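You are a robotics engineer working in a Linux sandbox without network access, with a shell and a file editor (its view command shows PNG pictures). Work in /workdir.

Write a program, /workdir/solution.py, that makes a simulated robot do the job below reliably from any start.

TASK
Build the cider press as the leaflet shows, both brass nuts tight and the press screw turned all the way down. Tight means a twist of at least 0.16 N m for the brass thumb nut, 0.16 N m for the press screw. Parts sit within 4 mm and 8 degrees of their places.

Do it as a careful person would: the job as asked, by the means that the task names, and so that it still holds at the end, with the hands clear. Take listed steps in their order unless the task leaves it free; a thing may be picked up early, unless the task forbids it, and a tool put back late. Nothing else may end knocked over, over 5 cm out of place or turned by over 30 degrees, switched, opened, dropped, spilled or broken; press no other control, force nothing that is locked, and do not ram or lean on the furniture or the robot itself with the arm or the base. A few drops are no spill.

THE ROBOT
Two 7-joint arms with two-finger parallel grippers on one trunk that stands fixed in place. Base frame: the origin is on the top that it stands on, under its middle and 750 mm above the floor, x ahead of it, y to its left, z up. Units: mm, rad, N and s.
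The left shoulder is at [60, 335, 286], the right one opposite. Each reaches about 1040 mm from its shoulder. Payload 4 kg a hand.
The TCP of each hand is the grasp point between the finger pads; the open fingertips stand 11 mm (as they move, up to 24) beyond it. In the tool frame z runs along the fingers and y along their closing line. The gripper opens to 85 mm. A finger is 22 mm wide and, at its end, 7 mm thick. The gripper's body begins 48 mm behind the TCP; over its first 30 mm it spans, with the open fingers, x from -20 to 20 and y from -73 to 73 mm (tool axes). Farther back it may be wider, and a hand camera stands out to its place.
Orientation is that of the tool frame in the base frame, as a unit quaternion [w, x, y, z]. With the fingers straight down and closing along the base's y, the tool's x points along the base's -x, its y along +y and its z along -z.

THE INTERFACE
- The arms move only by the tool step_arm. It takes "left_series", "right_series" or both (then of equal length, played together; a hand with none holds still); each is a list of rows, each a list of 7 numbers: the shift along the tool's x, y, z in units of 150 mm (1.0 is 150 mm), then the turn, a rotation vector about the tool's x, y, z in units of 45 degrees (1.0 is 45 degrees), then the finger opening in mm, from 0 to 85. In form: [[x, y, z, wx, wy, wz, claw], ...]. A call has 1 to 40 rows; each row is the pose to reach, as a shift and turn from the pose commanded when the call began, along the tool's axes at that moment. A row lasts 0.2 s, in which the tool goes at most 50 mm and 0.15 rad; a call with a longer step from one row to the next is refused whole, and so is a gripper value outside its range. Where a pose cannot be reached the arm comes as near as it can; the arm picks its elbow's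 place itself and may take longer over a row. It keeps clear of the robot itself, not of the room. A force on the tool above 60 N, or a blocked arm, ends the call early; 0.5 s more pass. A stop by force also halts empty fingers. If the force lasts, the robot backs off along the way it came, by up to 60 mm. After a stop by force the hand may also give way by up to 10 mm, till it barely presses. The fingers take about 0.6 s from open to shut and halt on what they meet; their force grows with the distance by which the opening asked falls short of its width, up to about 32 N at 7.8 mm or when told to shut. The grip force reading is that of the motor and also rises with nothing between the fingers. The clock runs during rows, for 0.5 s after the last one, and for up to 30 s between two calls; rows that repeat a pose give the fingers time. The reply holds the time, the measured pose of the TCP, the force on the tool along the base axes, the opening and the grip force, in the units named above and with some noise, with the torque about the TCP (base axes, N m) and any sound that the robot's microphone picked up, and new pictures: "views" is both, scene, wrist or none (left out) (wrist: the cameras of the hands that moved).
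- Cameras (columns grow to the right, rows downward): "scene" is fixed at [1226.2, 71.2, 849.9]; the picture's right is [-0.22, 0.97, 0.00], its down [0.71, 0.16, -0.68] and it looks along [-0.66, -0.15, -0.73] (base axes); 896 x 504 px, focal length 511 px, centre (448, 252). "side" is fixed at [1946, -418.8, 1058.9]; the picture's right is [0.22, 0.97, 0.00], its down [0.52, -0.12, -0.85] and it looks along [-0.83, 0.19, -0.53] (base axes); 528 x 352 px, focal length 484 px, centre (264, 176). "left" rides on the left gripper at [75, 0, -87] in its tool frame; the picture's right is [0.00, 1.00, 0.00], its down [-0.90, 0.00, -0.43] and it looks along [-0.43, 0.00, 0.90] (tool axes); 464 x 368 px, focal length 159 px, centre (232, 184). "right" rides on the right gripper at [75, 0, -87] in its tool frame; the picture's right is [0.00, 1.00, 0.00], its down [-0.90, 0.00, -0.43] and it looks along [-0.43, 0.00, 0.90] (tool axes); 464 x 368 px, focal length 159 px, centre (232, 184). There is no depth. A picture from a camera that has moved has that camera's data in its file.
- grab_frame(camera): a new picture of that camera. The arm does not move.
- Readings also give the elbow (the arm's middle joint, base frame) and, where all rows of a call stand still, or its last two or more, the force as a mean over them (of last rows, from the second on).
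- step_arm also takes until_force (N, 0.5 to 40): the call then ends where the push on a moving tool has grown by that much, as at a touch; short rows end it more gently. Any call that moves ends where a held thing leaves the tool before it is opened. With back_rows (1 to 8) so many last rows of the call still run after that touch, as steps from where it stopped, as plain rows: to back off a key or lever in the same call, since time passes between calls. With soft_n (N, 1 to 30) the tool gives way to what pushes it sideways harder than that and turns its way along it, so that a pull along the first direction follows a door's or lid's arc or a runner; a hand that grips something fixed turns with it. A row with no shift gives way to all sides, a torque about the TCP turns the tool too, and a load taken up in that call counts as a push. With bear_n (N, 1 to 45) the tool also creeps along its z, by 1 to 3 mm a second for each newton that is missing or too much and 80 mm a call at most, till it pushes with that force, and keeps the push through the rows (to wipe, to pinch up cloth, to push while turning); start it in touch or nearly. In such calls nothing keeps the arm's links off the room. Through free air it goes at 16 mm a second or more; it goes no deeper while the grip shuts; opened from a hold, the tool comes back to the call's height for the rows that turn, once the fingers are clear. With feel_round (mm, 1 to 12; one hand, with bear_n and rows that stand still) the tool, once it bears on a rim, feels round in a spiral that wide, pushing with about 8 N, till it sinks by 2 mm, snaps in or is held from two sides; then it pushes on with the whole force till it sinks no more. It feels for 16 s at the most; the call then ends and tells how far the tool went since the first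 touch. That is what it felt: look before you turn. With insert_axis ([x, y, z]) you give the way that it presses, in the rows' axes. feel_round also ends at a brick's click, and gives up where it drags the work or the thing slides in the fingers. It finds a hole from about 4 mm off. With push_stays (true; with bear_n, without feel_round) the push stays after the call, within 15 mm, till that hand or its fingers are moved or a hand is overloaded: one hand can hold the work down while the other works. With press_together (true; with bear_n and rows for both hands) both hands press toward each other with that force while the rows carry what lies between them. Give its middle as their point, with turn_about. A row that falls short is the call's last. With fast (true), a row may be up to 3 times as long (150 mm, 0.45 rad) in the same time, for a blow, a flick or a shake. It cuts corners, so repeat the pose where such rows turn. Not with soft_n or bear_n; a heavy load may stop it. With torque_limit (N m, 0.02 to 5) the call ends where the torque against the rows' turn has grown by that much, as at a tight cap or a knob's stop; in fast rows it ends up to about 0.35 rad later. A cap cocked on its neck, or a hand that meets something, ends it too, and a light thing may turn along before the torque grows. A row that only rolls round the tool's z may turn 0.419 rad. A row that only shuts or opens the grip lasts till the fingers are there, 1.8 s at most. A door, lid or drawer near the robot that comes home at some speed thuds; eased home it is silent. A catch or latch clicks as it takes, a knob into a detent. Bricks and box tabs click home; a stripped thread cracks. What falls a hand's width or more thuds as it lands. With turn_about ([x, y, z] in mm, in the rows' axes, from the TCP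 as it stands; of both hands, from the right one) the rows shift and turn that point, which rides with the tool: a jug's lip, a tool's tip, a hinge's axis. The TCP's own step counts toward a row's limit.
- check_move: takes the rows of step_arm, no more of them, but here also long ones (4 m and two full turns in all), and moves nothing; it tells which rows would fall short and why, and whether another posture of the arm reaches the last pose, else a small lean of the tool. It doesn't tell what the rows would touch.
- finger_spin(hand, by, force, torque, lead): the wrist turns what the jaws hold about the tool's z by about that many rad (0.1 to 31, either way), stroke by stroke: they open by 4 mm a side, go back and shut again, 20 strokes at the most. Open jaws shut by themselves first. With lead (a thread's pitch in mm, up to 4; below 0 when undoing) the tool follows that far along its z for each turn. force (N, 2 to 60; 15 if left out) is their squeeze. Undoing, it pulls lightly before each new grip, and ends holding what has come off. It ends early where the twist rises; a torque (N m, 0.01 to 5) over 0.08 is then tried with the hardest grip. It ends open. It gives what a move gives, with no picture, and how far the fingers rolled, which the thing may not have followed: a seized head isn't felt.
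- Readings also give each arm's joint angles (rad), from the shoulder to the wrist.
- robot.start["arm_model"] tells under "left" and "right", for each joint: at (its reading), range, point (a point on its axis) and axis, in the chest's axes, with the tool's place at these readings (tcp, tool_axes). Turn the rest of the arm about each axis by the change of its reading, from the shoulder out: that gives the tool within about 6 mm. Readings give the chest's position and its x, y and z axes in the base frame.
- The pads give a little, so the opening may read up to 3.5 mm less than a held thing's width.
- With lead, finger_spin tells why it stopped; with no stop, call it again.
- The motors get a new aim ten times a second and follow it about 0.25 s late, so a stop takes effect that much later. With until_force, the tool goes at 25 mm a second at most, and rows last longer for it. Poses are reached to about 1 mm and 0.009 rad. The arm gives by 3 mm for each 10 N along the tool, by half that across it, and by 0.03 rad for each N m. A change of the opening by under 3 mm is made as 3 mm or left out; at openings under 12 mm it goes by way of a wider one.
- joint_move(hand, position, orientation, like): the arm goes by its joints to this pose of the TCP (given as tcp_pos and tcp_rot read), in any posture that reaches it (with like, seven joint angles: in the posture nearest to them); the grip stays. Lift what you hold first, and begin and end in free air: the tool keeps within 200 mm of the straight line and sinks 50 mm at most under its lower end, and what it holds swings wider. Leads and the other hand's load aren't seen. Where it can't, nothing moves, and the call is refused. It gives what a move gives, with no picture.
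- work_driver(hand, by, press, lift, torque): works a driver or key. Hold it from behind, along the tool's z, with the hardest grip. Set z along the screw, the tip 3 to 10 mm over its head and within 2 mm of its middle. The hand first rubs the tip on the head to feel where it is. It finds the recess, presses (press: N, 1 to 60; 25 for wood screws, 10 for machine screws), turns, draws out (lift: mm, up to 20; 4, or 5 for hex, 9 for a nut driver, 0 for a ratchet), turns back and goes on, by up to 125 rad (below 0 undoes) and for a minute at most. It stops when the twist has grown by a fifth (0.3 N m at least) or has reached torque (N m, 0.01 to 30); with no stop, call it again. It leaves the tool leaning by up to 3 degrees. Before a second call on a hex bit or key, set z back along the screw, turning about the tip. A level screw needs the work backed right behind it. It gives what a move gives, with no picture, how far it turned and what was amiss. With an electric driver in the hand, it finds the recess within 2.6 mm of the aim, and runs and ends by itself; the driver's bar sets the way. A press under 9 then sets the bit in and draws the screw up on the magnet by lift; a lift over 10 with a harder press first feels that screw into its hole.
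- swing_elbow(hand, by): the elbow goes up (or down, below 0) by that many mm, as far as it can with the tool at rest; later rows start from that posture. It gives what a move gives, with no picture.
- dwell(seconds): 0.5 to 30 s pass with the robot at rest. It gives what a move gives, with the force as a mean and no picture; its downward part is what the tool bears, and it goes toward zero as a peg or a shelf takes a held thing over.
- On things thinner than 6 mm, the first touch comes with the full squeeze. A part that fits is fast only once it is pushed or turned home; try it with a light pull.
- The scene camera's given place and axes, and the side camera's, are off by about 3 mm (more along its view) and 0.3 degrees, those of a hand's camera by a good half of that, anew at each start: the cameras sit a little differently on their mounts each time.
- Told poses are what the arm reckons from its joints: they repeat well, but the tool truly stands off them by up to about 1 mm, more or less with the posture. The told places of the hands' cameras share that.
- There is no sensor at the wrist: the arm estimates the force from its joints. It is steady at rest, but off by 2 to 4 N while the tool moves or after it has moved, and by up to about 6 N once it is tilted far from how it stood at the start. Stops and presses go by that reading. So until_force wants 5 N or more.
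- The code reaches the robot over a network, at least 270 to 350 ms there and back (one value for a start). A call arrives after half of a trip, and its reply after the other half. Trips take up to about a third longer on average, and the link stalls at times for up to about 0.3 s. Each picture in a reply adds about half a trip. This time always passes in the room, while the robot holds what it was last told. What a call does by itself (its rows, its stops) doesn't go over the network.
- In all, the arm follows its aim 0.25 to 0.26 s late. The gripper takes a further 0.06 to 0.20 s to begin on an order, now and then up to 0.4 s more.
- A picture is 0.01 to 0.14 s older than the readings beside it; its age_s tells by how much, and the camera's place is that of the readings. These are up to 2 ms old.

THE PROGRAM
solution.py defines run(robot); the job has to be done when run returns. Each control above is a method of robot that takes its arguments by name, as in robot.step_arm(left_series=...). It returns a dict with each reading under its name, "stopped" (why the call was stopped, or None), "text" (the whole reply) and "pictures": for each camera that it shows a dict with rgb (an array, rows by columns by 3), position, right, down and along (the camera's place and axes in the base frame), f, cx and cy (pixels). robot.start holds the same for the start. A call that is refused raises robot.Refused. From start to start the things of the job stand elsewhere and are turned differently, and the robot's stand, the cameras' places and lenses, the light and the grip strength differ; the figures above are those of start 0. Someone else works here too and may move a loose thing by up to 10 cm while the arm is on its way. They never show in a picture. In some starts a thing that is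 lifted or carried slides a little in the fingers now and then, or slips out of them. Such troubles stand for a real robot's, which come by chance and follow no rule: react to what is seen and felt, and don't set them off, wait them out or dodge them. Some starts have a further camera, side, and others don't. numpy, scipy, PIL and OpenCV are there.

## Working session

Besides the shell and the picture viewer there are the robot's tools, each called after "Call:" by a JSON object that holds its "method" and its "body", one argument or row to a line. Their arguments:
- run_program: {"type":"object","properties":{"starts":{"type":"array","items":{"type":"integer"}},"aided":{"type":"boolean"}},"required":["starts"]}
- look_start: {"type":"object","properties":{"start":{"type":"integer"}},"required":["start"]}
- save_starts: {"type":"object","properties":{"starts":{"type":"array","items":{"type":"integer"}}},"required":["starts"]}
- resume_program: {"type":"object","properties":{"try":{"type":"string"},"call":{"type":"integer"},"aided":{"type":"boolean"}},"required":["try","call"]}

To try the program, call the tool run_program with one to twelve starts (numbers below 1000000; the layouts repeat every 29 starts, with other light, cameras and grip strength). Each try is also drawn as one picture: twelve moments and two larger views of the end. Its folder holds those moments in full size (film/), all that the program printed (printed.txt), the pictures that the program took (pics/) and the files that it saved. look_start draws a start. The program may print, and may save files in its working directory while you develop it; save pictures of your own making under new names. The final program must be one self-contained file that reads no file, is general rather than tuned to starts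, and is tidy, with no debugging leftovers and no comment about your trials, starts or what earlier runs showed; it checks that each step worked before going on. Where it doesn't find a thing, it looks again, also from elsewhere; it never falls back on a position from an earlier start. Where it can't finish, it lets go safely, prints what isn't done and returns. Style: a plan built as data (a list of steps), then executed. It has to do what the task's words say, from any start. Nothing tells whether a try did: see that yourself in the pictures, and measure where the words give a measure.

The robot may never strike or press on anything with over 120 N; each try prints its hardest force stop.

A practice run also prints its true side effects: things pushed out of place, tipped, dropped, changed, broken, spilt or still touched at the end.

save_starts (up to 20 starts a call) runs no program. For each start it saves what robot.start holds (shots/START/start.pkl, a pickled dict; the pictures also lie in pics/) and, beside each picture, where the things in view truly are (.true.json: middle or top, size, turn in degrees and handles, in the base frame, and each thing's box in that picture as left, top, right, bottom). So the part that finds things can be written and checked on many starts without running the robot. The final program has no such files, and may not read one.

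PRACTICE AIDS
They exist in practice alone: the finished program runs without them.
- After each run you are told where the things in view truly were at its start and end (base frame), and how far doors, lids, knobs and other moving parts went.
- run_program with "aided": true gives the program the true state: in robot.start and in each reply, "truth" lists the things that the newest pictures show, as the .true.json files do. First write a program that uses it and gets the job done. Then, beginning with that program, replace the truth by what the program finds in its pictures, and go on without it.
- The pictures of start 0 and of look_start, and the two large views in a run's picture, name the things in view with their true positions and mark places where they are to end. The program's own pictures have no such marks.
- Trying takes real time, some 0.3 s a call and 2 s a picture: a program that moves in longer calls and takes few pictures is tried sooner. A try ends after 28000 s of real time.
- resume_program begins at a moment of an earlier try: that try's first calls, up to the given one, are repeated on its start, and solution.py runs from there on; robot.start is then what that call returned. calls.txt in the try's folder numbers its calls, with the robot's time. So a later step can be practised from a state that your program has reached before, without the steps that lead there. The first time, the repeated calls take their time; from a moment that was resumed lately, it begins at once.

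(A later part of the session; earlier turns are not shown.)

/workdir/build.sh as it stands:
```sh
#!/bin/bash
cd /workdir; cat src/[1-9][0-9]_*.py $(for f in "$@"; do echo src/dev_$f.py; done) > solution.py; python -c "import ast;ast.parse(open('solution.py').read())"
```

```bash
cd /workdir && cat src/50_bench.py src/60_find.py src/65_grasp.py
```

```text
# ---------------------------------------------------------------- the bench

class Thing:
    def __init__(self, kind, pose):
        self.kind, self.pose = kind, pose

    @property
    def middle(self):
        return carry(self.pose, self.kind.bounds.middle)

    @property
    def core(self):
        return carry(self.pose, self.kind.core)


class Bench:
    """What is known to stand where."""

    def __init__(self):
        self.press = None
        self.leaflet = None
        self.cloth = None
        self.loose = []
        self.seated = []

    def move_press(self, press):
        for thing in self.seated:
            thing.pose = press @ inverse(self.press) @ thing.pose
        self.press = press

    def obstacles(self):
        """Each thing with the doubt about its place. Until the leaflet is found, all behind the board is shut."""
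        leaflet = self.leaflet or Thing(BACKDROP, self.press @ shift(0, BOARD.high[1] + 15, 0) @ LEAFLET_LEAN)
        fixed = [Thing(BASE, self.press), Thing(RACK, self.press)] + self.seated
        loose = self.loose + [self.cloth] * bool(self.cloth)
        return [(thing, 0.0) for thing in fixed] + [(thing, 2.5) for thing in loose] + [(leaflet, 6.0)]

    def above_ground(self, points):
        """The distance of points from the table and the board."""
        return np.minimum(points[..., 2], BOARD.distance(carry(inverse(self.press), points)))

    def room(self, body, ignore=None, enough=20.0):
        """The least distance between the body's points and anything on the bench."""
        body = body[body[:, 2] - body[:, 3] < 300]
        return self.room_beside(body, ignore, np.min(self.above_ground(body[:, :3]) - body[:, 3], initial=enough))

    def room_beside(self, body, ignore, least):
        """The same as room, the ground left out."""
        points, keep = body[:, :3], body[:, 3]
        for thing, doubt in self.obstacles():
            radius = np.linalg.norm(thing.kind.bounds.half) + doubt + max(least, 0)
            near = np.square(points - thing.middle).sum(1) < np.square(radius + keep)
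            if thing is not ignore and near.any():
                local = carry(inverse(thing.pose), points[near])
                least = min(least, (distance_to(thing.kind.solids, local) - keep[near]).min() - doubt)
        return least

    def screens(self, ignore=None):
        """What may stand between a camera and a part."""
        return [thing for thing, _ in self.obstacles() if thing is not ignore and thing.kind is not BACKDROP]


# ---------------------------------------------------------------- finding

MAP_STEP = 3.5
FREE_PLAY, LEVEL_PLAY = (3, 3, 2, 0.1, 0.1, 0.1), (3, 3, 1e-3, 1e-5, 1e-5, 0.1)
FAINT, CLEAR = 0.22, 0.35
LOOK_ALIKES = ((HOOP,), (BEAM,), (PLUNGER,), (SCREW,), (NUT, CAP), (STAVE,))


def plane_grid(xs, ys):
    return np.stack(np.meshgrid(xs, ys, [0.0], indexing="ij"), -1)[:, :, 0]


def colour_map(views, colour, points, screens=()):
    """How much each point has this colour, as a mean over the views that see it; near views count more."""
    flat = points.reshape(-1, 3)
    total, weight = np.zeros(len(flat)), np.full(len(flat), 0.1)
    for view in views:
        seen = np.flatnonzero(view.sees(flat, screens))
        sharpness = np.square(view.focal / np.linalg.norm(flat[seen] - view.eye, axis=1))
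        total[seen] += sharpness * view.sample(colour, view.project(flat[seen]))
        weight[seen] += sharpness
    return (total / weight).reshape(points.shape[:-1]).astype(np.float32)


def footprint_match(values, points, band):
    """For each cell of the map, how much more the footprint of these points has the colour than its surround."""
    cells = np.round(points[:, :2] / MAP_STEP).astype(int)
    half = np.abs(cells).max() + band + 2
    inside = np.zeros((2 * half + 1,) * 2, bool)
    inside[tuple((cells + half).T)] = True
    inside = ndimage.binary_closing(inside, np.ones((3, 3)))
    around = ndimage.binary_dilation(inside, iterations=band + 1) & ~ndimage.binary_dilation(inside)
    return cv2.filter2D(values, -1, inside / inside.sum() - around / around.sum())


def find_press(views):
    """The rough pose of the press, by the shape of its red tray; None if it is not seen."""
    grid = plane_grid(np.arange(60, 1000, MAP_STEP), np.arange(-520, 560, MAP_STEP))
    red = colour_map(views, "red", grid + 28 * Z)
    tray = skin_of(TRAY, 3)
    tray = tray[np.hypot(tray[:, 0], tray[:, 1]) > 48]
    best_match, best_pose = 0.4, None
    for yaw in all_round(120):
        match = footprint_match(red, carry(turn(Z * yaw), tray), 4)
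        if match.max() > best_match:
            best_match, best_pose = match.max(), shift(grid.reshape(-1, 3)[match.argmax()]) @ turn(Z * yaw)
    return best_pose


def bench_grid(bench):
    return carry(bench.press, plane_grid(np.arange(-500, 580, MAP_STEP), np.arange(-250, 340, MAP_STEP)))


def peaks_of(match, count, least):
    """The cells of the highest separate peaks of the map."""
    cells = np.argwhere((match == ndimage.maximum_filter(match, 9)) & (match > least))
    return [tuple(cell) for cell in cells[np.argsort(-match[tuple(cells.T)])[:count]]]


def find_leaflet(views, bench):
    """The leaflet behind the board, first by the pale strip along its foot; None if it is not seen."""
    grid = carry(bench.press, plane_grid(np.arange(-450, 450, MAP_STEP), np.arange(145, 380, MAP_STEP)))
    pale = colour_map(views, "pale", grid + 5 * Z, bench.screens())
    strip = LEAFLET.skin[LEAFLET.skin[:, 2] < 15]
    yaws = np.arange(-40, 41, 1.5) * DEG
    matches = np.array([footprint_match(pale, carry(turn(Z * yaw) @ LEAFLET_LEAN, strip), 3) for yaw in yaws])
    views = [view.coarser(carry(bench.press, 200 * Y), 4.0) for view in views]
    for k, row, column in peaks_of(matches, 8, 0.02):
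        foot = shift(grid[row, column]) @ frame(bench.press[:3, :3]) @ turn(Z * yaws[k])
        fit = best_of(refine(LEAFLET, foot @ shift(along, -4, 0) @ LEAFLET_LEAN, views, (20, 8, 1, 0.02, 0.002, 0.05),
                             pivot=foot) for along in (-40, -20, 0, 20, 40))
        if fit.support > 0.58:
            return Thing(LEAFLET, fit.pose)
    return None


def find_cloth(views, bench):
    """Whatever is warm in colour, off the board and wider than any part, as one thing; None if there is none."""
    grid = bench_grid(bench)
    warm = colour_map(views, "warm", grid + 25 * Z, bench.screens()) > 0.6
    inside = ndimage.distance_transform_edt(ndimage.binary_closing(warm, iterations=3)) * MAP_STEP
    spots = grid[::7, ::7][(inside[::7, ::7] > 52) & (bench.above_ground(grid[::7, ::7] + 40 * Z) > 39)]
    return Thing(Kind("cloth", None, [Round(72, (0, 55), at[:2]) for at in spots]), np.eye(4)) if len(spots) else None


def likely_places(kind, views, bench, count):
    """The places where the pictures have most the colour and the footprint of this kind, the best first."""
    grid = bench_grid(bench)
    maps, best = {}, np.zeros(grid.shape[:2])
    for attitude in kind.attitudes:
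        height = min((17, 35, 58), key=lambda level: abs(carry(attitude, kind.core)[2] + 5 - level))
        if height not in maps:
            maps[height] = colour_map(views, kind.colour, grid + height * Z, bench.screens())
        bulk = carry(attitude, kind.skin)
        best = np.maximum(best, footprint_match(maps[height], bulk[np.abs(bulk[:, 2] + BOARD_TOP - height) < 25], 3))
    if bench.leaflet:
        across, behind, _ = np.moveaxis(carry(inverse(bench.leaflet.pose), grid), -1, 0)
        best[(behind > 0) & (np.abs(across) < 260)] = 0
    if bench.cloth and kind.colour == "warm":
        best[distance_to(bench.cloth.kind.solids, grid) < 50] = 0
    return [(grid[cell], best[cell]) for cell in peaks_of(best, count, 0.12)]


def best_views(views, point, screens, count):
    """The sharpest views that have a free sight of what is round the point."""
    around = point + np.r_[np.eye(3), -np.eye(3)[:2]] * 12
    merits = [np.mean(view.sees(around, screens)) ** 2 / np.linalg.norm(view.eye - point) for view in views]
    return [views[k] for k in np.argsort(merits)[:-count - 1:-1] if merits[k] > 0]


def shift_scores(kind, pose, shifts, views, screens):
    """How well the part's edges show in the views, for each of these shifts of its pose."""
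    total, count = np.zeros(len(shifts)), 10
    core = carry(pose, kind.core)
    for view in views:
        edges = outline(kind, pose, view, screens)
        track = view.project(carry(pose, edges.points))[:, None] + view.project(core + shifts) - view.project(core)
        total += edge_clarity(view, track, edges, kind.colour).sum(0)
        count += len(track)
    return total / count


def levelled(fit, bench):
    """The fit's pose set upright on the ground under it, if it is nearly so and there is room for that; else None."""
    kind = fit.kind
    core = carry(fit.pose, kind.core)
    ground = core[2] - bench.above_ground(core)
    level = shift(*core[:2], BOARD_TOP * (ground > BOARD_TOP - 0.01)) @ turn(Z * heading(fit.pose[:3, 0]))
    near = angle_between(fit.pose[:3, 2], Z) < 12 * DEG and np.linalg.norm(carry(level, kind.core) - core) < 4
    return level if near and bench.above_ground(carry(level, kind.skin)).min() > -1 else None


def locate(kind, place, views, bench, ignore=None, spread=10):
    """The best fit of a part whose core lies about over this place, in any way that it can lie there."""
    screens, place = bench.screens(ignore), place * (1, 1, 0)
    views = best_views(views, place + (BOARD_TOP + kind.bounds.high[2]) * Z, screens, 4)
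    rough_views = [view.coarser(place + 20 * Z, 1.8) for view in views]
    ticks = np.arange(-spread, spread + 0.1, 2.5)
    shifts = np.concatenate([plane_grid(ticks, ticks).reshape(-1, 3) - drop * Z for drop in (0, BOARD_TOP)])
    trials = []
    for attitude in kind.attitudes:
        pose = shift(place + BOARD_TOP * Z) @ frame(bench.press[:3, :3]) @ attitude
        lowest = carry(pose, kind.skin)
        lowest = lowest[np.argsort(lowest[:, 2])[:120:3]]
        scores = shift_scores(kind, pose, shifts, rough_views, screens)
        scores *= bench.above_ground(lowest + shifts[:, None]).min(1) > -3
        trials.append((scores.max(), shift(shifts[scores.argmax()]) @ pose))
    fits = [Fit(kind, trials[0][1], 0.0)]
    for _, pose in sorted(trials, key=lambda trial: -trial[0])[:5]:
        fit = refine(kind, pose, views, FREE_PLAY, screens)
        level = levelled(fit, bench)
        if level is not None:
            fit = refine(kind, level, views, LEVEL_PLAY, screens)
        if bench.room(np.insert(carry(fit.pose, kind.skin), 3, 0, 1), ignore) > -5.5:
            fits.append(fit)
    return best_of(fits)


def take_stock(wanted, views, far_views, bench):
    """Finds the loose parts of these kinds, each as often as it is named. Far views only help to suggest places."""
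    bench.loose = []
    if STAVE in wanted:
        bench.loose = [Thing(STAVE, bench.press @ place) for place in RACK_PLACES]
        for stave in list(bench.loose):
            screens = bench.screens(stave)
            close = best_views(views, carry(stave.pose, 80 * Z), screens, 4)
            if refine(STAVE, stave.pose, close, LEVEL_PLAY, screens).support < FAINT:
                bench.loose.remove(stave)
    for kinds in LOOK_ALIKES:
        missing = sum(kind in kinds for kind in wanted) - sum(thing.kind in kinds for thing in bench.loose)
        if missing > 0:
            found = [(best_of(locate(kind, place, views, bench) for kind in kinds), match)
                     for place, match in likely_places(kinds[0], views + far_views, bench, missing + 3)]
            found.sort(key=lambda pair: -pair[0].support - 0.5 * pair[1])
            bench.loose += [Thing(fit.kind, fit.pose) for fit, _ in found[:missing] if fit.support > FAINT]


# ---------------------------------------------------------------- choosing a grasp

APPROACH, OPEN_BY, LET_GO_BY = 45.0, 14.0, 8.0
GRASP_TILTS = np.array([0, 7.5, 15, 25, 35, 45, 55, 65]) * DEG
# How much of a hold's depth the pads take, how far off their middle, and what that costs.
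BITES = ((1, 0, 0), (1, 3, 0.1), (1, -3, 0.1), (0.6, 0, 0.2), (0.6, 6, 0.35), (0.6, -6, 0.35))
Transfer = namedtuple("Transfer", "arm grasp width goal")


@functools.lru_cache
def grasps_of(kind, most_tilt):
    """Poses of the hand in the part's frame, the part's width there, and their costs."""
    tilts = np.union1d(GRASP_TILTS, -GRASP_TILTS)
    grasps = []
    for hold, tilt, (share, aside, cost) in itertools.product(kind.holds, tilts[np.abs(tilts) <= most_tilt], BITES):
        if most_tilt > 0 or not aside:
            pose = (shift(hold.point) @ pointing_down(hold.yaw) @ turn(Y * tilt)
                    @ shift(aside, 0, share * hold.depth - fingertip(hold.width)))
            grasps += [(twin @ pose, hold.width, hold.cost + cost + 0.6 * abs(tilt)) for twin in kind.twins]
    return tuple(map(np.array, zip(*grasps)))


def plan_transfer(thing, goals, bench, arms, most_tilt=np.pi, rise=APPROACH):
    """The best arm (the first is favoured), grasp and goal to take the thing to one of the goals, coming
    down on it from this far up; None if there is no way."""
    grasps, widths, costs = grasps_of(thing.kind, most_tilt)
    picks, places = thing.pose @ grasps, goals @ grasps[:, None]
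    corners = np.stack([np.stack([x + 0 * widths, y * (widths / 2 + PAD_THICKNESS), fingertip(widths)], -1)
                        for x, y in itertools.product((-11, 11), (-1, 1))], 1)
    afloat = np.minimum(bench.above_ground(carry_each(picks, corners)).min(-1)[:, None],
                        bench.above_ground(carry_each(places, corners[:, None])).min(-1)) > 0.8
    ease = np.array([np.minimum(arm.ease(picks)[:, None], arm.ease(places)) for arm in arms])
    hopes = np.where(afloat & (ease > 0), ease - costs[:, None] - 0.1 * np.arange(len(arms))[:, None, None], -np.inf)

    @functools.cache
    def room_to_pick(a, g):
        way = [picks[g] @ shift(0, 0, -back) for back in (0, 14, 28, APPROACH)]
        room = bench.room(arms[a].body(way, widths[g] + OPEN_BY), enough=3.5)
        return room if room < 0 else bench.room(arms[a].body(way[:1], widths[g]), thing, room)

    @functools.cache
    def room_to_place(a, width, rounded_pose):
        pose = np.reshape(rounded_pose, (4, 4))
        room = bench.room(arms[a].body([pose, pose @ shift(0, 0, -20)], width + LET_GO_BY), thing, 3.5)
        way = [shift(0, 0, height) @ pose for height in np.arange(0, rise, 20)]
        return room if room < 0 else bench.room(arms[a].body(way, width), thing, room)

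    best, best_merit = None, -np.inf
    for a, g, k in zip(*np.unravel_index(np.argsort(-hopes, None), hopes.shape)):
        if hopes[a, g, k] <= best_merit + 0.05:
            break
        room = room_to_pick(a, g)
        if room > 0.8 and hopes[a, g, k] + room / 3.5 - 1 > best_merit:
            room = min(room, room_to_place(a, widths[g], tuple(places[g, k].round(3).ravel())))
            if room > 0.8 and hopes[a, g, k] + room / 3.5 - 1 > best_merit:
                best, best_merit = Transfer(arms[a], grasps[g], widths[g], goals[k]), hopes[a, g, k] + room / 3.5 - 1
    return best


def resting_places(thing, bench, arms):
    """Free places where the thing can stand upright, to be taken anew from above."""
    if thing.kind is SCREW:
        return bench.press @ shift(*STAND_PLACE, BOARD_TOP) @ SCREW.twins
    if thing.kind is STAVE:
        spots = bench.press @ np.array(RACK_PLACES)
    else:
        spots = np.array([bench.press @ shift(x, y, BOARD_TOP) for x in range(-330, 331, 30) for y in range(-110, 91, 25)])

    def merit(spot):
        skin = carry(spot, thing.kind.skin[thing.kind.skin[:, 2] > (30 if thing.kind is STAVE else -1)])
        reach = max(arm.ease(spot @ pointing_down(yaw)) for arm in arms for yaw in all_round(4))
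        return min(bench.room_beside(np.insert(skin, 3, 0, 1), thing, 45.0) / 45, reach)

    merits = np.array([merit(spot) for spot in spots])
    best = [k for k in np.argsort(-merits, kind="stable")[:4] if merits[k] > 0.15]
    return (spots[best, None] @ thing.kind.twins).reshape(-1, 4, 4)
```

```bash
cd /workdir && cat src/70_work.py src/80_build.py
```

```text
# ---------------------------------------------------------------- getting about

CRUISE_HEIGHTS = (0, 140, 180, 220, 260, 300, 340, 380)
TALLEST_LOOSE = 100.0
CALIBRATION_TOUR = ((-60, 340, -100), (60, 230, -100), (0, 230, 0), (-40, 230, 100))
SURVEY_TOUR = ((-330, -30), (-170, -130), (-130, 110), (50, -140), (110, 130), (230, -120), (300, 60), (410, -70))


def outlooks():
    """Attitudes of the hand, with a line of sight of its camera and what each costs."""
    leans = [(np.eye(4), 0.0)] + [(turn(circle(lean, azimuth)), 0.8 * lean)
                                  for lean in (20 * DEG, 40 * DEG) for azimuth in all_round(8)]
    sights = [(unit(np.array(sight)), cost) for sight, cost in
              (((-0.25, 0, 1), 0.0), ((-0.15, 0.5, 1), 0.15), ((-0.15, -0.5, 1), 0.15))]
    for (lean, lean_cost), yaw, (sight, sight_cost) in itertools.product(leans, all_round(12), sights):
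        attitude = lean @ pointing_down(yaw)
        yield attitude, carry(attitude, sight), lean_cost + sight_cost


OUTLOOK_ATTITUDES, OUTLOOK_SIGHTS, OUTLOOK_COSTS = map(np.array, zip(*outlooks()))


class Worker:
    """The robot at its bench: it moves the arms about and looks at things."""

    def __init__(self, robot):
        self.robot = robot
        self.arms = [Arm(robot, "left"), Arm(robot, "right")]
        self.bench = Bench()

    def use(self, arm):
        if arm is not self.arm:
            self.park()
            self.arm = arm

    def park(self):
        arm = self.arm
        if arm.is_tangled():
            arm.move(arm.raised(arm.aim, arm.home[2, 3]))
            arm.untangle()
        self.travel(arm.home)
        arm.lift_elbow()

    def travel(self, goal):
        """Goes up, across at the lowest height that is clear, and down to the goal."""
        arm = self.arm

        def room(poses, floor=-np.inf):
            body = arm.body(poses, max(arm.width, arm.opening), arm.load)
            return min(self.bench.room(body), (body[:, 2] - floor).min() + 15)

        at_ends = min(room([arm.aim]), room([goal]), 12)
        for height in CRUISE_HEIGHTS:
            stops = [arm.raised(arm.aim, height), arm.raised(goal, height), goal]
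            rising, across, whole = (arm.path(stops[:count], 35.0) for count in (1, 2, 3))
            if room(across[len(rising) - 1:], TALLEST_LOOSE) > 18 and room(whole) > at_ends - 3:
                break
        arm.move(*stops)

    def look_at(self, target, distance, earlier=(), arms=None, ignore=None, through=False):
        """A new view of the target from about this distance, and from another side than the earlier ones."""
        options = []
        for arm, stretch in itertools.product(arms or self.arms, (1, 1.25, 1.6, 2.2)):
            eyes = target - stretch * distance * OUTLOOK_SIGHTS
            poses = OUTLOOK_ATTITUDES.copy()
            poses[:, :3, 3] = eyes - poses[:, :3, :3] @ CAMERA_PLACE
            ease = arm.ease(poses)
            merit = ease - OUTLOOK_COSTS - np.log(stretch) - 0.15 * (arm is not self.arm)
            merit -= 0.03 * np.abs(arm.posture(poses).roll - arm.posture(arm.aim).roll)
            for view in earlier:
                merit -= ramp(angle_between(eyes - target, view.eye - target), 40 * DEG, 0)
            options += [(merit[k], arm, poses[k], eyes[k]) for k in np.flatnonzero(ease > 0.1)]
        for _, arm, pose, eye in sorted(options, key=lambda option: -option[0]):
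            if ((through or in_sight(target[None], eye, self.bench.screens(ignore))[0])
                    and self.bench.room(arm.body([pose], arm.opening, arm.load)) > 14):
                self.use(arm)
                self.travel(pose)
                return arm.look()
        raise Trouble("there is no clear place to look from")

    def room_views(self):
        cameras = [name for name in self.robot.start["pictures"] if name in ("scene", "side")]
        return [View(self.robot.grab_frame(camera=name)["pictures"][name]) for name in cameras]

    def calibrate(self, arm):
        """Looks at the sieve from several sides, to learn the press's pose and how the camera sits on the hand."""
        self.use(arm)
        bench, views = self.bench, []
        outward = heading(bench.press[:3, 3] - arm.shoulder)
        for aside, height, yaw in CALIBRATION_TOUR:
            pose = shift(carry(bench.press, height * Z)) @ pointing_down(outward + yaw * DEG) @ shift(aside * Y - CAMERA_PLACE)
            while bench.room(arm.body([pose], arm.opening)) < 18:
                pose = shift(0, 0, 10) @ pose
            self.travel(pose)
            views.append(arm.look())
            if len(views) == 1:
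                bench.press, _ = fit_sieve(views, bench.press, arm.mount, 16)
        bench.press, arm.mount = fit_sieve(views, bench.press, arm.mount, 6, 1)
        for view in views:
            view.pose = view.told @ arm.mount
        return views

    def get_bearings(self):
        """Finds the press, takes both hands out of the way and calibrates their cameras. Gives the views taken."""
        hands = {arm.side: (arm.pose, arm.width) for arm in self.arms}
        views = [View(picture, hand=hands.get(name)) for name, picture in self.robot.start["pictures"].items()]
        self.bench.press = find_press(views)
        for self.arm in self.arms:
            self.arm.opening = 24.0
            self.park()
        return [view for arm in self.arms for view in self.calibrate(arm)]

    def survey(self, wanted, earlier=()):
        """Looks all over the bench and takes stock of the loose parts."""
        bench = self.bench
        views = [self.look_at(carry(bench.press, (*place, 45)), 260, through=True) for place in SURVEY_TOUR] + list(earlier)
        far_views = self.room_views()
        bench.loose, bench.cloth = [], None
        bench.leaflet = bench.leaflet or find_leaflet(views + far_views, bench)
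        bench.cloth = find_cloth(views + far_views, bench)
        take_stock(wanted, views, far_views, bench)


# ---------------------------------------------------------------- building

HOVER = 10.0
PECKS = np.r_[circle(1.1, all_round(6)[[0, 3, 1, 4, 2, 5]]), circle(2.3, all_round(10))]

# Seat is the part's pose in the press, and guide the thing that it is sighted against. The other numbers are heights
# over the seat: where the way in begins, where the hand lets go, and how much higher it may come to a stop.
Place = namedtuple("Place", "title kind seat guide mouth let_go slack most_tilt", defaults=(0.0, 5.0, np.pi))
# Seat is the part's pose when it is all the way down, and travel how far the thread takes it.
Tighten = namedtuple("Tighten", "title kind seat travel pitch torque")


class Builder(Worker):
    """Carries out the steps of a plan."""

    def __init__(self, robot, plan):
        super().__init__(robot)
        self.to_do = list(plan)

    @property
    def wanted(self):
        return [step.kind for step in self.to_do if isinstance(step, Place)]

    @property
    def ready_arms(self):
        return sorted(self.arms, key=lambda arm: arm is not self.arm)

    def examine(self, kind):
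        """Looks closely at the loose things until one proves to be of this kind."""
        bench = self.bench
        kinds = next(kinds for kinds in LOOK_ALIKES if kind in kinds)
        for thing in sorted((thing for thing in bench.loose if thing.kind in kinds), key=lambda thing: thing.kind is not kind):
            target = thing.core if kind is not STAVE else thing.middle + 25 * thing.pose[:3, 2]
            distance = 120 + 0.5 * np.linalg.norm(kind.bounds.half)
            views = [self.look_at(target, distance, ignore=thing)]
            views.append(self.look_at(target, distance, views, [self.arm], thing))
            fit = best_of(locate(other, thing.core, views, bench, thing) for other in kinds)
            if fit.support < CLEAR:
                bench.loose.remove(thing)
                continue
            thing.kind, thing.pose = fit.kind, fit.pose
            if fit.kind is kind:
                return thing
        raise Trouble(f"no {kind.name} was found")

    def take_hold(self, thing, transfer):
        """Comes up to the thing, makes sure that it is still there, and shuts the fingers on it."""
        self.use(transfer.arm)
        arm = self.arm
        arm.opening = transfer.width + OPEN_BY
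        self.travel(thing.pose @ transfer.grasp @ shift(0, 0, -APPROACH))
        fit = refine(thing.kind, thing.pose, [arm.look()], LEVEL_PLAY, self.bench.screens(thing))
        if fit.support < FAINT:
            raise Trouble(f"the {thing.kind.name} is no longer where it was")
        thing.pose = fit.pose
        hand = thing.pose @ transfer.grasp
        arm.creep(hand @ shift(0, 0, 10 - APPROACH), hand)
        arm.grip(0)
        if not -4 < arm.width - transfer.width < (7 if thing.kind is SCREW else 3):
            arm.grip(transfer.width + OPEN_BY)
            raise Trouble(f"the fingers did not shut on the {thing.kind.name} as they should")

    def pick_up(self, thing, transfer):
        self.take_hold(thing, transfer)
        arm = self.arm
        off = untwist(inverse(arm.pose) @ thing.pose @ transfer.grasp) * (1, 0, 1, 0, 1, 0)
        arm.load = Load(thing.kind, twist(off) @ inverse(transfer.grasp), arm.width, thing.pose)
        self.bench.loose.remove(thing)
        arm.creep(shift(0, 0, APPROACH) @ arm.aim)

    def see_load(self, view):
        """Finds how the part now sits in the fingers."""
        arm, load = self.arm, self.arm.load
        pads = arm.pose @ shift(0, 0, fingertip(load.width) - 8)
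        play = (1.5, 0.3, 1e-2, 1e-3, 0.02, 0.03 if load.kind is BEAM else 1e-3)
        fit = refine(load.kind, arm.pose @ load.pose, [view], play, pivot=pads)
        if fit.support > FAINT:
            arm.load = load._replace(pose=inverse(arm.pose) @ fit.pose)

    def see_guide(self, kind, view):
        """How far what the part goes onto stands from where it was taken to be."""
        bench, arm = self.bench, self.arm
        if kind is BASE:
            sighted = fit_sieve([view], bench.press, arm.mount, 5)
            return sighted[0] @ inverse(bench.press) if sighted else np.eye(4)
        guide = next(thing for thing in bench.seated if thing.kind is kind)
        screens = bench.screens(guide) + [Thing(arm.load.kind, arm.pose @ arm.load.pose)]
        fit = refine(kind, guide.pose, [view], LEVEL_PLAY, screens)
        return fit.pose @ inverse(guide.pose) if fit.support > FAINT else np.eye(4)

    def work_in(self, goal, low_enough):
        """Lowers the part to its goal; where it meets a rim, tries a little to each side. Tells whether it got there."""
        arm = self.arm
        hand = goal @ inverse(arm.load.pose)
        offset, lowest = np.zeros(3), np.inf
        arm.creep(shift(0, 0, arm.aim[2, 3] - hand[2, 3] - 3) @ hand)
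        while True:
            arm.feel(shift(offset - 5 * Z) @ hand)
            height = arm.pose[2, 3] - hand[2, 3]
            if height < low_enough:
                return True
            if height < lowest - 2.5:
                lowest, offsets = height, iter(offset + PECKS)
            backed_off = shift(offset + (height + 4) * Z) @ hand
            offset = next(offsets, None)
            if offset is None:
                return False
            arm.move(backed_off, shift(offset + (height + 4) * Z) @ hand, stride=4.0)

    def let_go(self):
        arm = self.arm
        width, arm.load = arm.load.width, None
        arm.grip(width + LET_GO_BY)
        arm.creep(arm.aim @ shift(0, 0, -APPROACH))

    def set_down(self, goal):
        """Puts the part down on the bench."""
        arm, kind = self.arm, self.arm.load.kind
        self.travel(shift(0, 0, APPROACH) @ goal @ inverse(arm.load.pose))
        self.see_load(arm.look())
        self.work_in(goal, 10.0)
        self.let_go()
        self.bench.loose.insert(0, Thing(kind, goal))

    def see_seated(self, thing, views, rises=(0,)):
        """The best fit of a part on its seat or this far above it, however it is turned."""
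        screens = self.bench.screens(thing)
        spins = (0, 20 * DEG, -20 * DEG) if thing.kind is SCREW else (0,)
        play = (1.5, 1.5, 1e-3 if len(views) == 1 else 2, 0.01, 0.01, 0.1)
        return best_of(refine(thing.kind, shift(0, 0, rise) @ thing.pose @ turn(Z * spin), views, play, screens)
                       for rise in rises for spin in spins)

    def is_seated(self, thing):
        """Whether the pictures show the part on its seat: from where the hand is, else from two more sides."""
        def agrees(fit):
            return fit.support > CLEAR and np.linalg.norm(carry(fit.pose, thing.kind.core) - thing.core) < 3

        views = [self.arm.look()]
        if agrees(self.see_seated(thing, views)):
            return True
        for _ in range(2):
            views.append(self.look_at(carry(thing.pose, thing.kind.bounds.high * Z), 150, views, ignore=thing))
        return agrees(self.see_seated(thing, views, np.arange(0, 25, 4)))

    def place(self, step):
        """Fetches a part, by way of a resting place if it lies awkwardly, and puts it on its seat."""
        bench = self.bench
        for _ in range(3):
            thing = self.examine(step.kind)
            goals = shift(0, 0, step.let_go) @ bench.press @ step.seat @ step.kind.twins
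            transfer = plan_transfer(thing, goals, bench, self.ready_arms, step.most_tilt, step.mouth - step.let_go + HOVER)
            if transfer:
                break
            transfer = plan_transfer(thing, resting_places(thing, bench, self.arms), bench, self.ready_arms)
            if not transfer:
                raise Trouble(f"there is no way to take the {step.kind.name}")
            self.pick_up(thing, transfer)
            self.set_down(transfer.goal)
        else:
            raise Trouble(f"the {step.kind.name} could not be stood upright")
        self.pick_up(thing, transfer)
        arm = self.arm
        self.travel(shift(0, 0, step.mouth - step.let_go + HOVER) @ transfer.goal @ inverse(arm.load.pose))
        view = arm.look()
        self.see_load(view)
        goal = self.see_guide(step.guide, view) @ transfer.goal
        if not self.work_in(goal, step.slack):
            raise Trouble(f"the {step.kind.name} does not go in")
        self.let_go()
        thing.pose = shift(0, 0, -step.let_go) @ goal
        bench.seated.append(thing)
        if not self.is_seated(thing):
            bench.seated.remove(thing)
            raise Trouble(f"the {step.kind.name} is not on its seat")

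    def tighten(self, step):
        """Turns a part down its thread until it resists with the torque asked."""
        bench = self.bench
        seat = bench.press @ step.seat
        thing = min((thing for thing in bench.seated if thing.kind is step.kind),
                    key=lambda thing: np.linalg.norm(thing.pose[:3, 3] - seat[:3, 3]))
        transfer = plan_transfer(thing, thing.pose[None], bench, self.ready_arms, 0.0)
        if not transfer:
            raise Trouble(f"there is no way to take the {step.kind.name}")
        self.take_hold(thing, transfer)
        arm = self.arm
        arm.feel(shift(0, 0, -4) @ arm.aim, 6)
        start = arm.pose[2, 3]
        while True:
            arm.follow(self.robot.finger_spin(hand=arm.side, by=31, force=15, torque=step.torque, lead=step.pitch))
            if arm.reply["stopped"] or start - arm.pose[2, 3] > step.travel + 5:
                break
        outcome, arm.opening = arm.reply["stopped"], arm.width
        arm.creep(shift(0, 0, APPROACH) @ arm.aim)
        if "torque" not in (outcome or ""):
            raise Trouble(f"the {step.kind.name} did not get tight")
        thing.pose = shift(0, 0, seat[2, 3] - thing.pose[2, 3]) @ thing.pose
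        if not self.is_seated(thing):
            raise Trouble(f"the {step.kind.name} is not all the way down")

    def recover(self):
        """Backs out, and puts down what the hand holds where it came from."""
        arm = self.arm
        arm.play(arm.path([arm.raised(arm.aim, arm.aim[2, 3] + APPROACH)], 8.0), until_force=25)
        if arm.load:
            self.set_down(arm.load.origin)

    def build(self):
        self.survey(self.wanted, self.get_bearings())
        while self.to_do:
            step = self.to_do[0]
            for attempt in range(TRIES):
                try:
                    if attempt:
                        self.recover()
                        self.survey(self.wanted)
                    (self.place if isinstance(step, Place) else self.tighten)(step)
                    break
                except (Trouble, self.robot.Refused) as trouble:
                    print(f"{step.title}: {trouble}")
            else:
                self.recover()
                break
            self.to_do.pop(0)
        self.park()


TRIES = 3


def make_plan():
    """The leaflet's steps. The slots beside the posts come first, while the hand has most room there."""
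    plan = [Place(f"set stave {number}", STAVE, turn(Z * SLOT_ANGLES[slot]) @ shift(SLOT_RADIUS, 0, SLOT_FLOOR), BASE, 88)
            for number, slot in enumerate((0, 11, 5, 6, 1, 2, 3, 4, 7, 8, 9, 10), 1)]
    plan += [Place("put the hoop over the posts", HOOP, shift(0, 0, HOOP_SEAT), BASE, POST_TOP - HOOP_SEAT, 20, 1.0),
             Place("put the plunger in", PLUNGER, shift(0, 0, SIEVE_TOP), BASE, 73),
             Place("put the cap on the plunger", CAP, shift(0, 0, 120), PLUNGER, 10, slack=4),
             Place("put the beam on the posts", BEAM, shift(0, 0, BEAM_SEAT), HOOP, POST_TOP - BEAM_SEAT)]
    for number, post in enumerate(POST_PLACES, 1):
        plan += [Place(f"put nut {number} on its post", NUT, shift(*post, 174), BEAM, 7, slack=3, most_tilt=0.0),
                 Tighten(f"tighten nut {number}", NUT, shift(*post, 165), 9, 1.25, 0.3)]
    return plan + [Place("put the screw into the beam", SCREW, shift(0, 0, 146), BEAM, 23),
                   Tighten("turn the screw down", SCREW, shift(0, 0, 137), 9, 1.5, 0.3)]


def run(robot):
    builder = Builder(robot, make_plan())
    builder.build()
    print("Not done: " + "; ".join(step.title for step in builder.to_do) if builder.to_do else "The press is built.")
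```

```bash
cd /workdir && cat src/dev_common.py src/dev_trace.py src/dev_survey.py; echo ------; cat tmp/dv.py tmp/t_plan.py tmp/ut.py tmp/views.py; ls runs
```

```text
import pickle, time
np.set_printoptions(precision=2, suppress=True, linewidth=200)
LOG = open("log.txt", "w", buffering=1)
def log(*a): print(*a, file=LOG)
VIEWS = []
def keep(tag, v, **k):
    VIEWS.append((tag, v, k)); return v
def dump():
    pickle.dump([dict(tag=tag, told=v.told, pose=v.pose, rgb=v.rgb.astype("u1"), hand=v.hand, f=v.focal, **k) for tag, v, k in VIEWS], open("views.pkl", "wb"))
READINGS = ("time_s", "left_", "right_", "chest ")
class Proxy:
    def __init__(self, robot, first=0):
        self.r, self.n, self.Refused = robot, first, robot.Refused
        self.start = dict(robot.start)
        self.truth = self.start.get("truth")
    def __getattr__(self, name):
        def call(**k):
            out = getattr(self.r, name)(**k)
            self.n += 1
            if out.get("pictures"): self.truth = out.get("truth")
            extra = [l for l in out["text"].split("\n") if l and not l.startswith(READINGS) and "joints allow" not in l and "stops so far" not in l and "changed by as much" not in l and l != "taken" and "push on" not in l]
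            if extra: log("   #%d %s t=%s" % (self.n, name, out.get("time_s")), " | ".join(extra)[:420])
            return out
        return call
def rel(press, pose): return untwist(inverse(press) @ pose) * [1,1,1,1/DEG,1/DEG,1/DEG]
T0 = time.time()
CUR = {}
def desc(kind, pose):
    B = CUR["b"].bench
    c = carry(inverse(B.press) @ pose, kind.core); ax = (inverse(B.press) @ pose)[:3]
    return "%s(%.1f,%.1f,%.1f t%.0f a%.0f y%.1f)" % (kind.name, *c, np.arccos(np.clip(ax[2, 2], -1, 1)) / DEG, heading(ax[:, 2]) / DEG, heading(ax[:, 0]) / DEG)
def state():
    b = CUR["b"]; B = b.bench; L = b.arm.load
    ts = lambda l: [(t.kind.name, t.pose.copy()) for t in l]
    return dict(press=B.press, loose=ts(B.loose), seated=ts(B.seated), leaflet=B.leaflet.pose if B.leaflet else None, side=b.arm.side,
                load=(L.kind.name, L.pose, L.width, L.origin) if L else None, step=b.to_do[0].title if b.to_do else "", call=b.robot.n, truth=b.robot.truth,
                mounts=[a.mount for a in b.arms], left=len(b.to_do))
def wrap(owner, name, after=None, before=None):
    get, put = (owner.__getitem__, owner.__setitem__) if isinstance(owner, dict) else (lambda n: getattr(owner, n), lambda n, f: setattr(owner, n, f))
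    old = get(name)
    def new(*a, **k):
        pre = before(*a, **k) if before else None
        t = time.time()
        out = old(*a, **k)
        if after: after(out, pre, time.time() - t, *a, **k)
        return out
    put(name, new)
import sys
G = globals()
def caller():
    f = sys._getframe(2)
    while f.f_code.co_name in ("new", "<lambda>", "<genexpr>", "<listcomp>", "look_at", "on_refine", "look"): f = f.f_back
    return f.f_code.co_name
wrap(Arm, "look", lambda v, p, t, arm: keep(caller(), v, **state()))
wrap(Worker, "room_views", lambda vs, p, t, w: [keep("room", v, **state()) for v in vs])
wrap(Worker, "calibrate", lambda o, p, t, w, A: log("FIT", A.side, untwist(w.bench.press) * [1,1,1,1,1,1000], untwist(A.mount) * [1,1,1,1000,1000,1000]))
wrap(G, "take_stock", lambda o, p, t, w, v, f, B: log("STOCK %.0fs" % t, sum(x.kind is STAVE for x in B.loose), [desc(x.kind, x.pose) for x in B.loose if x.kind is not STAVE or abs(x.core[2] - 53) > 3], "leaflet", B.leaflet and desc(LEAFLET, B.leaflet.pose)))
def on_locate(f, p, t, kind, *a, **k):
    if caller() != "take_stock": log("  locate", desc(kind, f.pose), "%.2f %.1fs" % (f.support, t))
wrap(G, "locate", on_locate)
def on_refine(f, p, t, kind, pose, views, *a, **k):
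    c = caller()
    if c in ("take_hold", "see_load", "see_guide", "see_seated"):
        fr = CUR["b"].arm.pose if c in ("take_hold", "see_load") else CUR["b"].bench.press
        d = carry(f.pose, kind.core) - carry(pose, kind.core); r = untwist(f.pose @ inverse(pose))[3:] / DEG
        log("  %s %s sup %.2f d" % (c, kind.name, f.support), fr[:3, :3].T @ d, fr[:3, :3].T @ r, len(views))
wrap(G, "refine", on_refine)
def on_sieve(o, p, t, views, press, *a):
    if caller() == "see_guide": log("  sieve", rel(press, o[0])[[0, 1, 5]] if o else None)
wrap(G, "fit_sieve", on_sieve)
def on_plan(tr, p, t, thing, goals, *a, **k):
    if not tr: return log("  plan none %.1fs" % t, len(goals))
    pk, pl = thing.pose @ tr.grasp, tr.goal @ tr.grasp
    tip = carry(tr.grasp, (0, 0, fingertip(tr.width)))
    log("  plan %s w%.0f tip" % (tr.arm.side, tr.width), tip, "lean %.0f/%.0f" % (angle_between(pk[:3, 2], -Z) / DEG, angle_between(pl[:3, 2], -Z) / DEG), "ease %.2f/%.2f" % (tr.arm.ease(pk), tr.arm.ease(pl)), "->", desc(thing.kind, tr.goal), "%.1fs" % t)
wrap(G, "plan_transfer", on_plan)
wrap(Builder, "take_hold", lambda o, p, t, b, *a: log("  width %.1f" % b.arm.width))
def on_feel(o, p, t, arm, stop, *a):
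    log("  feel", "touch" if o else "free", rel(CUR["b"].bench.press, arm.pose @ arm.load.pose if arm.load else arm.pose)[:3], "left %.1f" % (arm.pose[2, 3] - stop[2, 3]), "F", arm.reply[arm.side + "_force"])
wrap(Arm, "feel", on_feel)
def on_follow(o, p, t, arm, reply, wanted=None):
    if wanted is not None:
        e = untwist(inverse(wanted) @ arm.pose)
        if np.abs(e[:3]).max() > 1.5 or np.abs(e[3:]).max() > .02: log("    off", e[:3], e[3:] * 1000, arm.joints)
wrap(Arm, "follow", on_follow)
for name in ("place", "tighten"):
    wrap(Builder, name, before=lambda b, step: log("== %s  #%d %.0fs" % (step.title, b.robot.n, time.time() - T0)))
_print = print
def print(*a): _print(*a); log("!!", *a)
def run(robot):
    robot = Proxy(robot)
    b = CUR["b"] = Builder(robot, make_plan())
    try:
        trial(b)
        print("Not done: " + "; ".join(step.title for step in b.to_do[:2]) if b.to_do else "The press is built.")
    finally:
        log("END #%d %.0fs" % (robot.n, time.time() - T0)); dump()
def trial(b): b.build()
def run(robot):
    robot = Proxy(robot)
    t0 = time.time()
    try:
        W = Worker(robot); B = W.bench
        L, R = W.arms
        B.press = find_press([View(p, hand=(a.pose, a.width) if a else None) for p, a in
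             ((p, {"left": L, "right": R}.get(n)) for n, p in robot.start["pictures"].items())])
        L.opening = R.opening = 24
        W.park(); W.arm = R; W.park()
        log("parked", L.joints, R.joints, L.elbow - L.posture(L.pose).elbow, R.elbow - R.posture(R.pose).elbow)
        for v in W.room_views(): keep("room", v, truth=robot.truth)
        for A in (L, R):
            for v in W.calibrate(A): keep("cal" + A.side[0], v)
            log("FIT", A.side, untwist(B.press) * [1,1,1,1,1,1000], untwist(A.mount) * [1,1,1,1000,1000,1000], time.time() - t0)
        for at in SURVEY_TOUR:
            v = keep("sur", W.look_at(carry(B.press, (*at, 45)), 260), press=B.press)
            A = W.arm
            log(at, A.side, rel(B.press, v.pose)[:3], A.joints, A.elbow - A.posture(A.pose).elbow, A.posture(A.pose)[2:])
        W.park()
        log("time", time.time() - t0, robot.n)
    finally: dump()
------
import sys,pickle,json,time,glob; sys.path.insert(0,'/workdir/tmp')
for _f in sorted(glob.glob('/workdir/src/[1-9][0-9]_*.py')): exec(compile(open(_f).read(),_f,'exec'))
from ut import load, sheet
from PIL import Image, ImageDraw
np.set_printoptions(precision=2,suppress=True,linewidth=200)
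def mk(d):
    t=d['told']; h,w=d['rgb'].shape[:2]
    v=View(dict(right=t[:3,0],down=t[:3,1],along=t[:3,2],position=t[:3,3],f=d['f'],cx=w/2,cy=h/2,rgb=d['rgb']),hand=d['hand']); v.pose=d['pose']; v.tag=d.get('tag'); v.d=d; return v
def overlay(view,items,centre=None,half=None,size=300,screens=(),layer=None):
    # items: list of (kind,pose)
    pts=[view.project(carry(p,outline(s,p,view,screens).points)) for s,p in items]
    allp=np.concatenate(pts) if pts else np.zeros((0,2))
    if centre is None: c=(allp.min(0)+allp.max(0))/2 if len(allp) else view.middle
    else: c=view.project(centre)
    if half is None: half=max(20,np.ptp(allp,axis=0).max()*.62) if len(allp) else 100
    k=size/2/half
    M=np.array([[k,0,size/2-k*c[0]],[0,k,size/2-k*c[1]]])
    src=view.rgb if layer is None else np.dstack([view.layer(layer)*255]*3)
    im=np.clip(cv2.warpAffine(src,M,(size,size),flags=cv2.INTER_CUBIC),0,255).astype('u1')
    for i,P in enumerate(pts):
        for q in P*k+M[:,2]: cv2.circle(im,(int(q[0]*16),int(q[1]*16)),14,[(0,255,255),(255,0,255),(0,255,0),(0,80,255)][i%4],-1,cv2.LINE_AA,4)
    return im
def views_of(run): return [mk(v) for v in pickle.load(open(sorted(glob.glob(f'/workdir/runs/{run}*'))[0]+'/views.pkl','rb'))]
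def survey(run):
    V=views_of(run)
    B=Bench(); B.press=[v for v in V if 'press' in v.d][0].d['press']
    return B,[v for v in V if v.tag in('call','calr','sur')],[v for v in V if v.tag=='room'],V[0].d.get('truth')
RUNS=[r.split('/')[-1] for r in sorted(glob.glob('/workdir/runs/01[67]_*'))]
def desc(B,f):
    c=carry(inverse(B.press)@f.pose,f.kind.core); ax=(inverse(B.press)@f.pose)[:3]
    return "%s(%.1f,%.1f,%.1f t%.0f a%.0f y%.1f)"%(f.kind.name,*c,np.arccos(np.clip(ax[2,2],-1,1))/DEG,heading(ax[:,2])/DEG,heading(ax[:,0])/DEG)
from dv import *
class Rob: pass
r=Rob(); r.start=pickle.load(open('/workdir/shots/0/start.pkl','rb'))
arms=[Arm(r,'right'),Arm(r,'left')]
plan=make_plan()
for run in RUNS[int(sys.argv[1]):int(sys.argv[2])]:
    B,vs,room,T=survey(run); t=time.time()
    B.leaflet=find_leaflet(vs+room,B); B.cloth=find_cloth(vs+room,B)
    take_stock([s.kind for s in plan if isinstance(s,Place)],vs,room,B)
    print(run,'%.0fs'%(time.time()-t),len(B.loose))
    for step in plan:
        if not isinstance(step,Place): continue
        th=[x for x in B.loose if x.kind is step.kind]
        if not th: print('  missing',step.title); continue
        th=th[0]
        for rep in range(2):
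            t=time.time()
            goals=shift(0,0,step.let_go)@B.press@step.seat@step.kind.twins
            tr=plan_transfer(th,goals,B,arms,step.most_tilt,step.mouth-step.let_go+HOVER); final=bool(tr)
            if not tr: tr=plan_transfer(th,resting_places(th,B,arms),B,arms)
            if not tr: print('  NONE',desc(B,th),'%.1fs'%(time.time()-t)); break
            pk,pl=th.pose@tr.grasp,tr.goal@tr.grasp
            if step.kind is not STAVE or run==RUNS[0]: print('  ',desc(B,th),tr.arm.side,tr.width,carry(tr.grasp,(0,0,fingertip(tr.width))).round(1),"lean %.0f/%.0f"%(angle_between(pk[:3,2],-Z)/DEG,angle_between(pl[:3,2],-Z)/DEG),"ease %.2f/%.2f"%(tr.arm.ease(pk),tr.arm.ease(pl)),'' if final else '-> rest','%.1fs'%(time.time()-t))
            arms.sort(key=lambda a:a is not tr.arm)
            th.pose=tr.goal
            if final: break
        B.loose.remove(th); th.pose=B.press@step.seat; B.seated.append(th)
import json, numpy as np, cv2, glob, pickle
from PIL import Image, ImageDraw
def load(path):
    path=path[:-4] if path.endswith('.png') else path
    d=json.load(open(path+'.json'))
    d={k:(np.array(v) if isinstance(v,list) else v) for k,v in d.items()}
    d['rgb']=np.array(Image.open(path+'.png').convert('RGB')); return d
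def ray(p,u,v):
    r=p['along']+p['right']*(u-p['cx'])/p['f']+p['down']*(v-p['cy'])/p['f']; return r/np.linalg.norm(r)
def tri(l):
    A=np.zeros((3,3));b=np.zeros(3)
    for p,u,v in l:
        r=ray(p,u,v);M=np.eye(3)-np.outer(r,r);A+=M;b+=M@p['position']
    return np.linalg.solve(A,b)
def atz(p,u,v,z):
    r=ray(p,u,v); return p['position']+r*(z-p['position'][2])/r[2]
def sheet(ims,cols,path,labels=None):
    ims=[Image.fromarray(np.asarray(i)) if not isinstance(i,Image.Image) else i for i in ims]
    w=max(i.width for i in ims);h=max(i.height for i in ims)
    W=Image.new('RGB',(w*cols,h*((len(ims)+cols-1)//cols)))
    for k,i in enumerate(ims):
        i=i.convert('RGB')
        if labels: ImageDraw.Draw(i).text((3,3),str(labels[k]),fill=(0,255,255),font_size=16,stroke_width=1,stroke_fill=(0,0,0))
        W.paste(i,((k%cols)*w,(k//cols)*h))
    W.save(path)
import sys; sys.path.insert(0,'/workdir/tmp')
from ut import *
import re
run=sys.argv[1]; pat=sys.argv[2] if len(sys.argv)>2 else '.'; crop=list(map(int,sys.argv[3].split(','))) if len(sys.argv)>3 else None
d=sorted(glob.glob(f'/workdir/runs/{run}*'))[-1] if run!='last' else sorted(glob.glob('/workdir/runs/*'))[-1]
V=[v for v in pickle.load(open(d+'/views.pkl','rb')) if re.search(pat,v['tag'])]
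ims=[Image.fromarray(v['rgb']) for v in V]
if crop: ims=[i.crop(crop) for i in ims]
cols=2 if len(ims)<=4 else 3 if len(ims)<=6 else 4 if len(ims)<=16 else 6
w=1480//cols
sheet([i.resize((w,int(i.height*w/i.width)),Image.LANCZOS) for i in ims],cols,'/workdir/tmp/a.png',[v['tag'] for v in V])
003_start0
004_start0
005_start0
006_start0
006_start4
007_start0
008_start0
009_start0
010_start0
011_start0
012_start0
013_start0
014_start1
014_start10
014_start2
014_start3
014_start4
014_start5
014_start7
014_start8
015_start10
015_start4
016_start10
017_start29
017_start33
017_start35
017_start38
017_start41
017_start42
017_start46
017_start48
017_start52
017_start55
```

```bash
cd /workdir && ./build.sh common trace && wc solution.py
```

```text
 1517  9117 74508 solution.py
```

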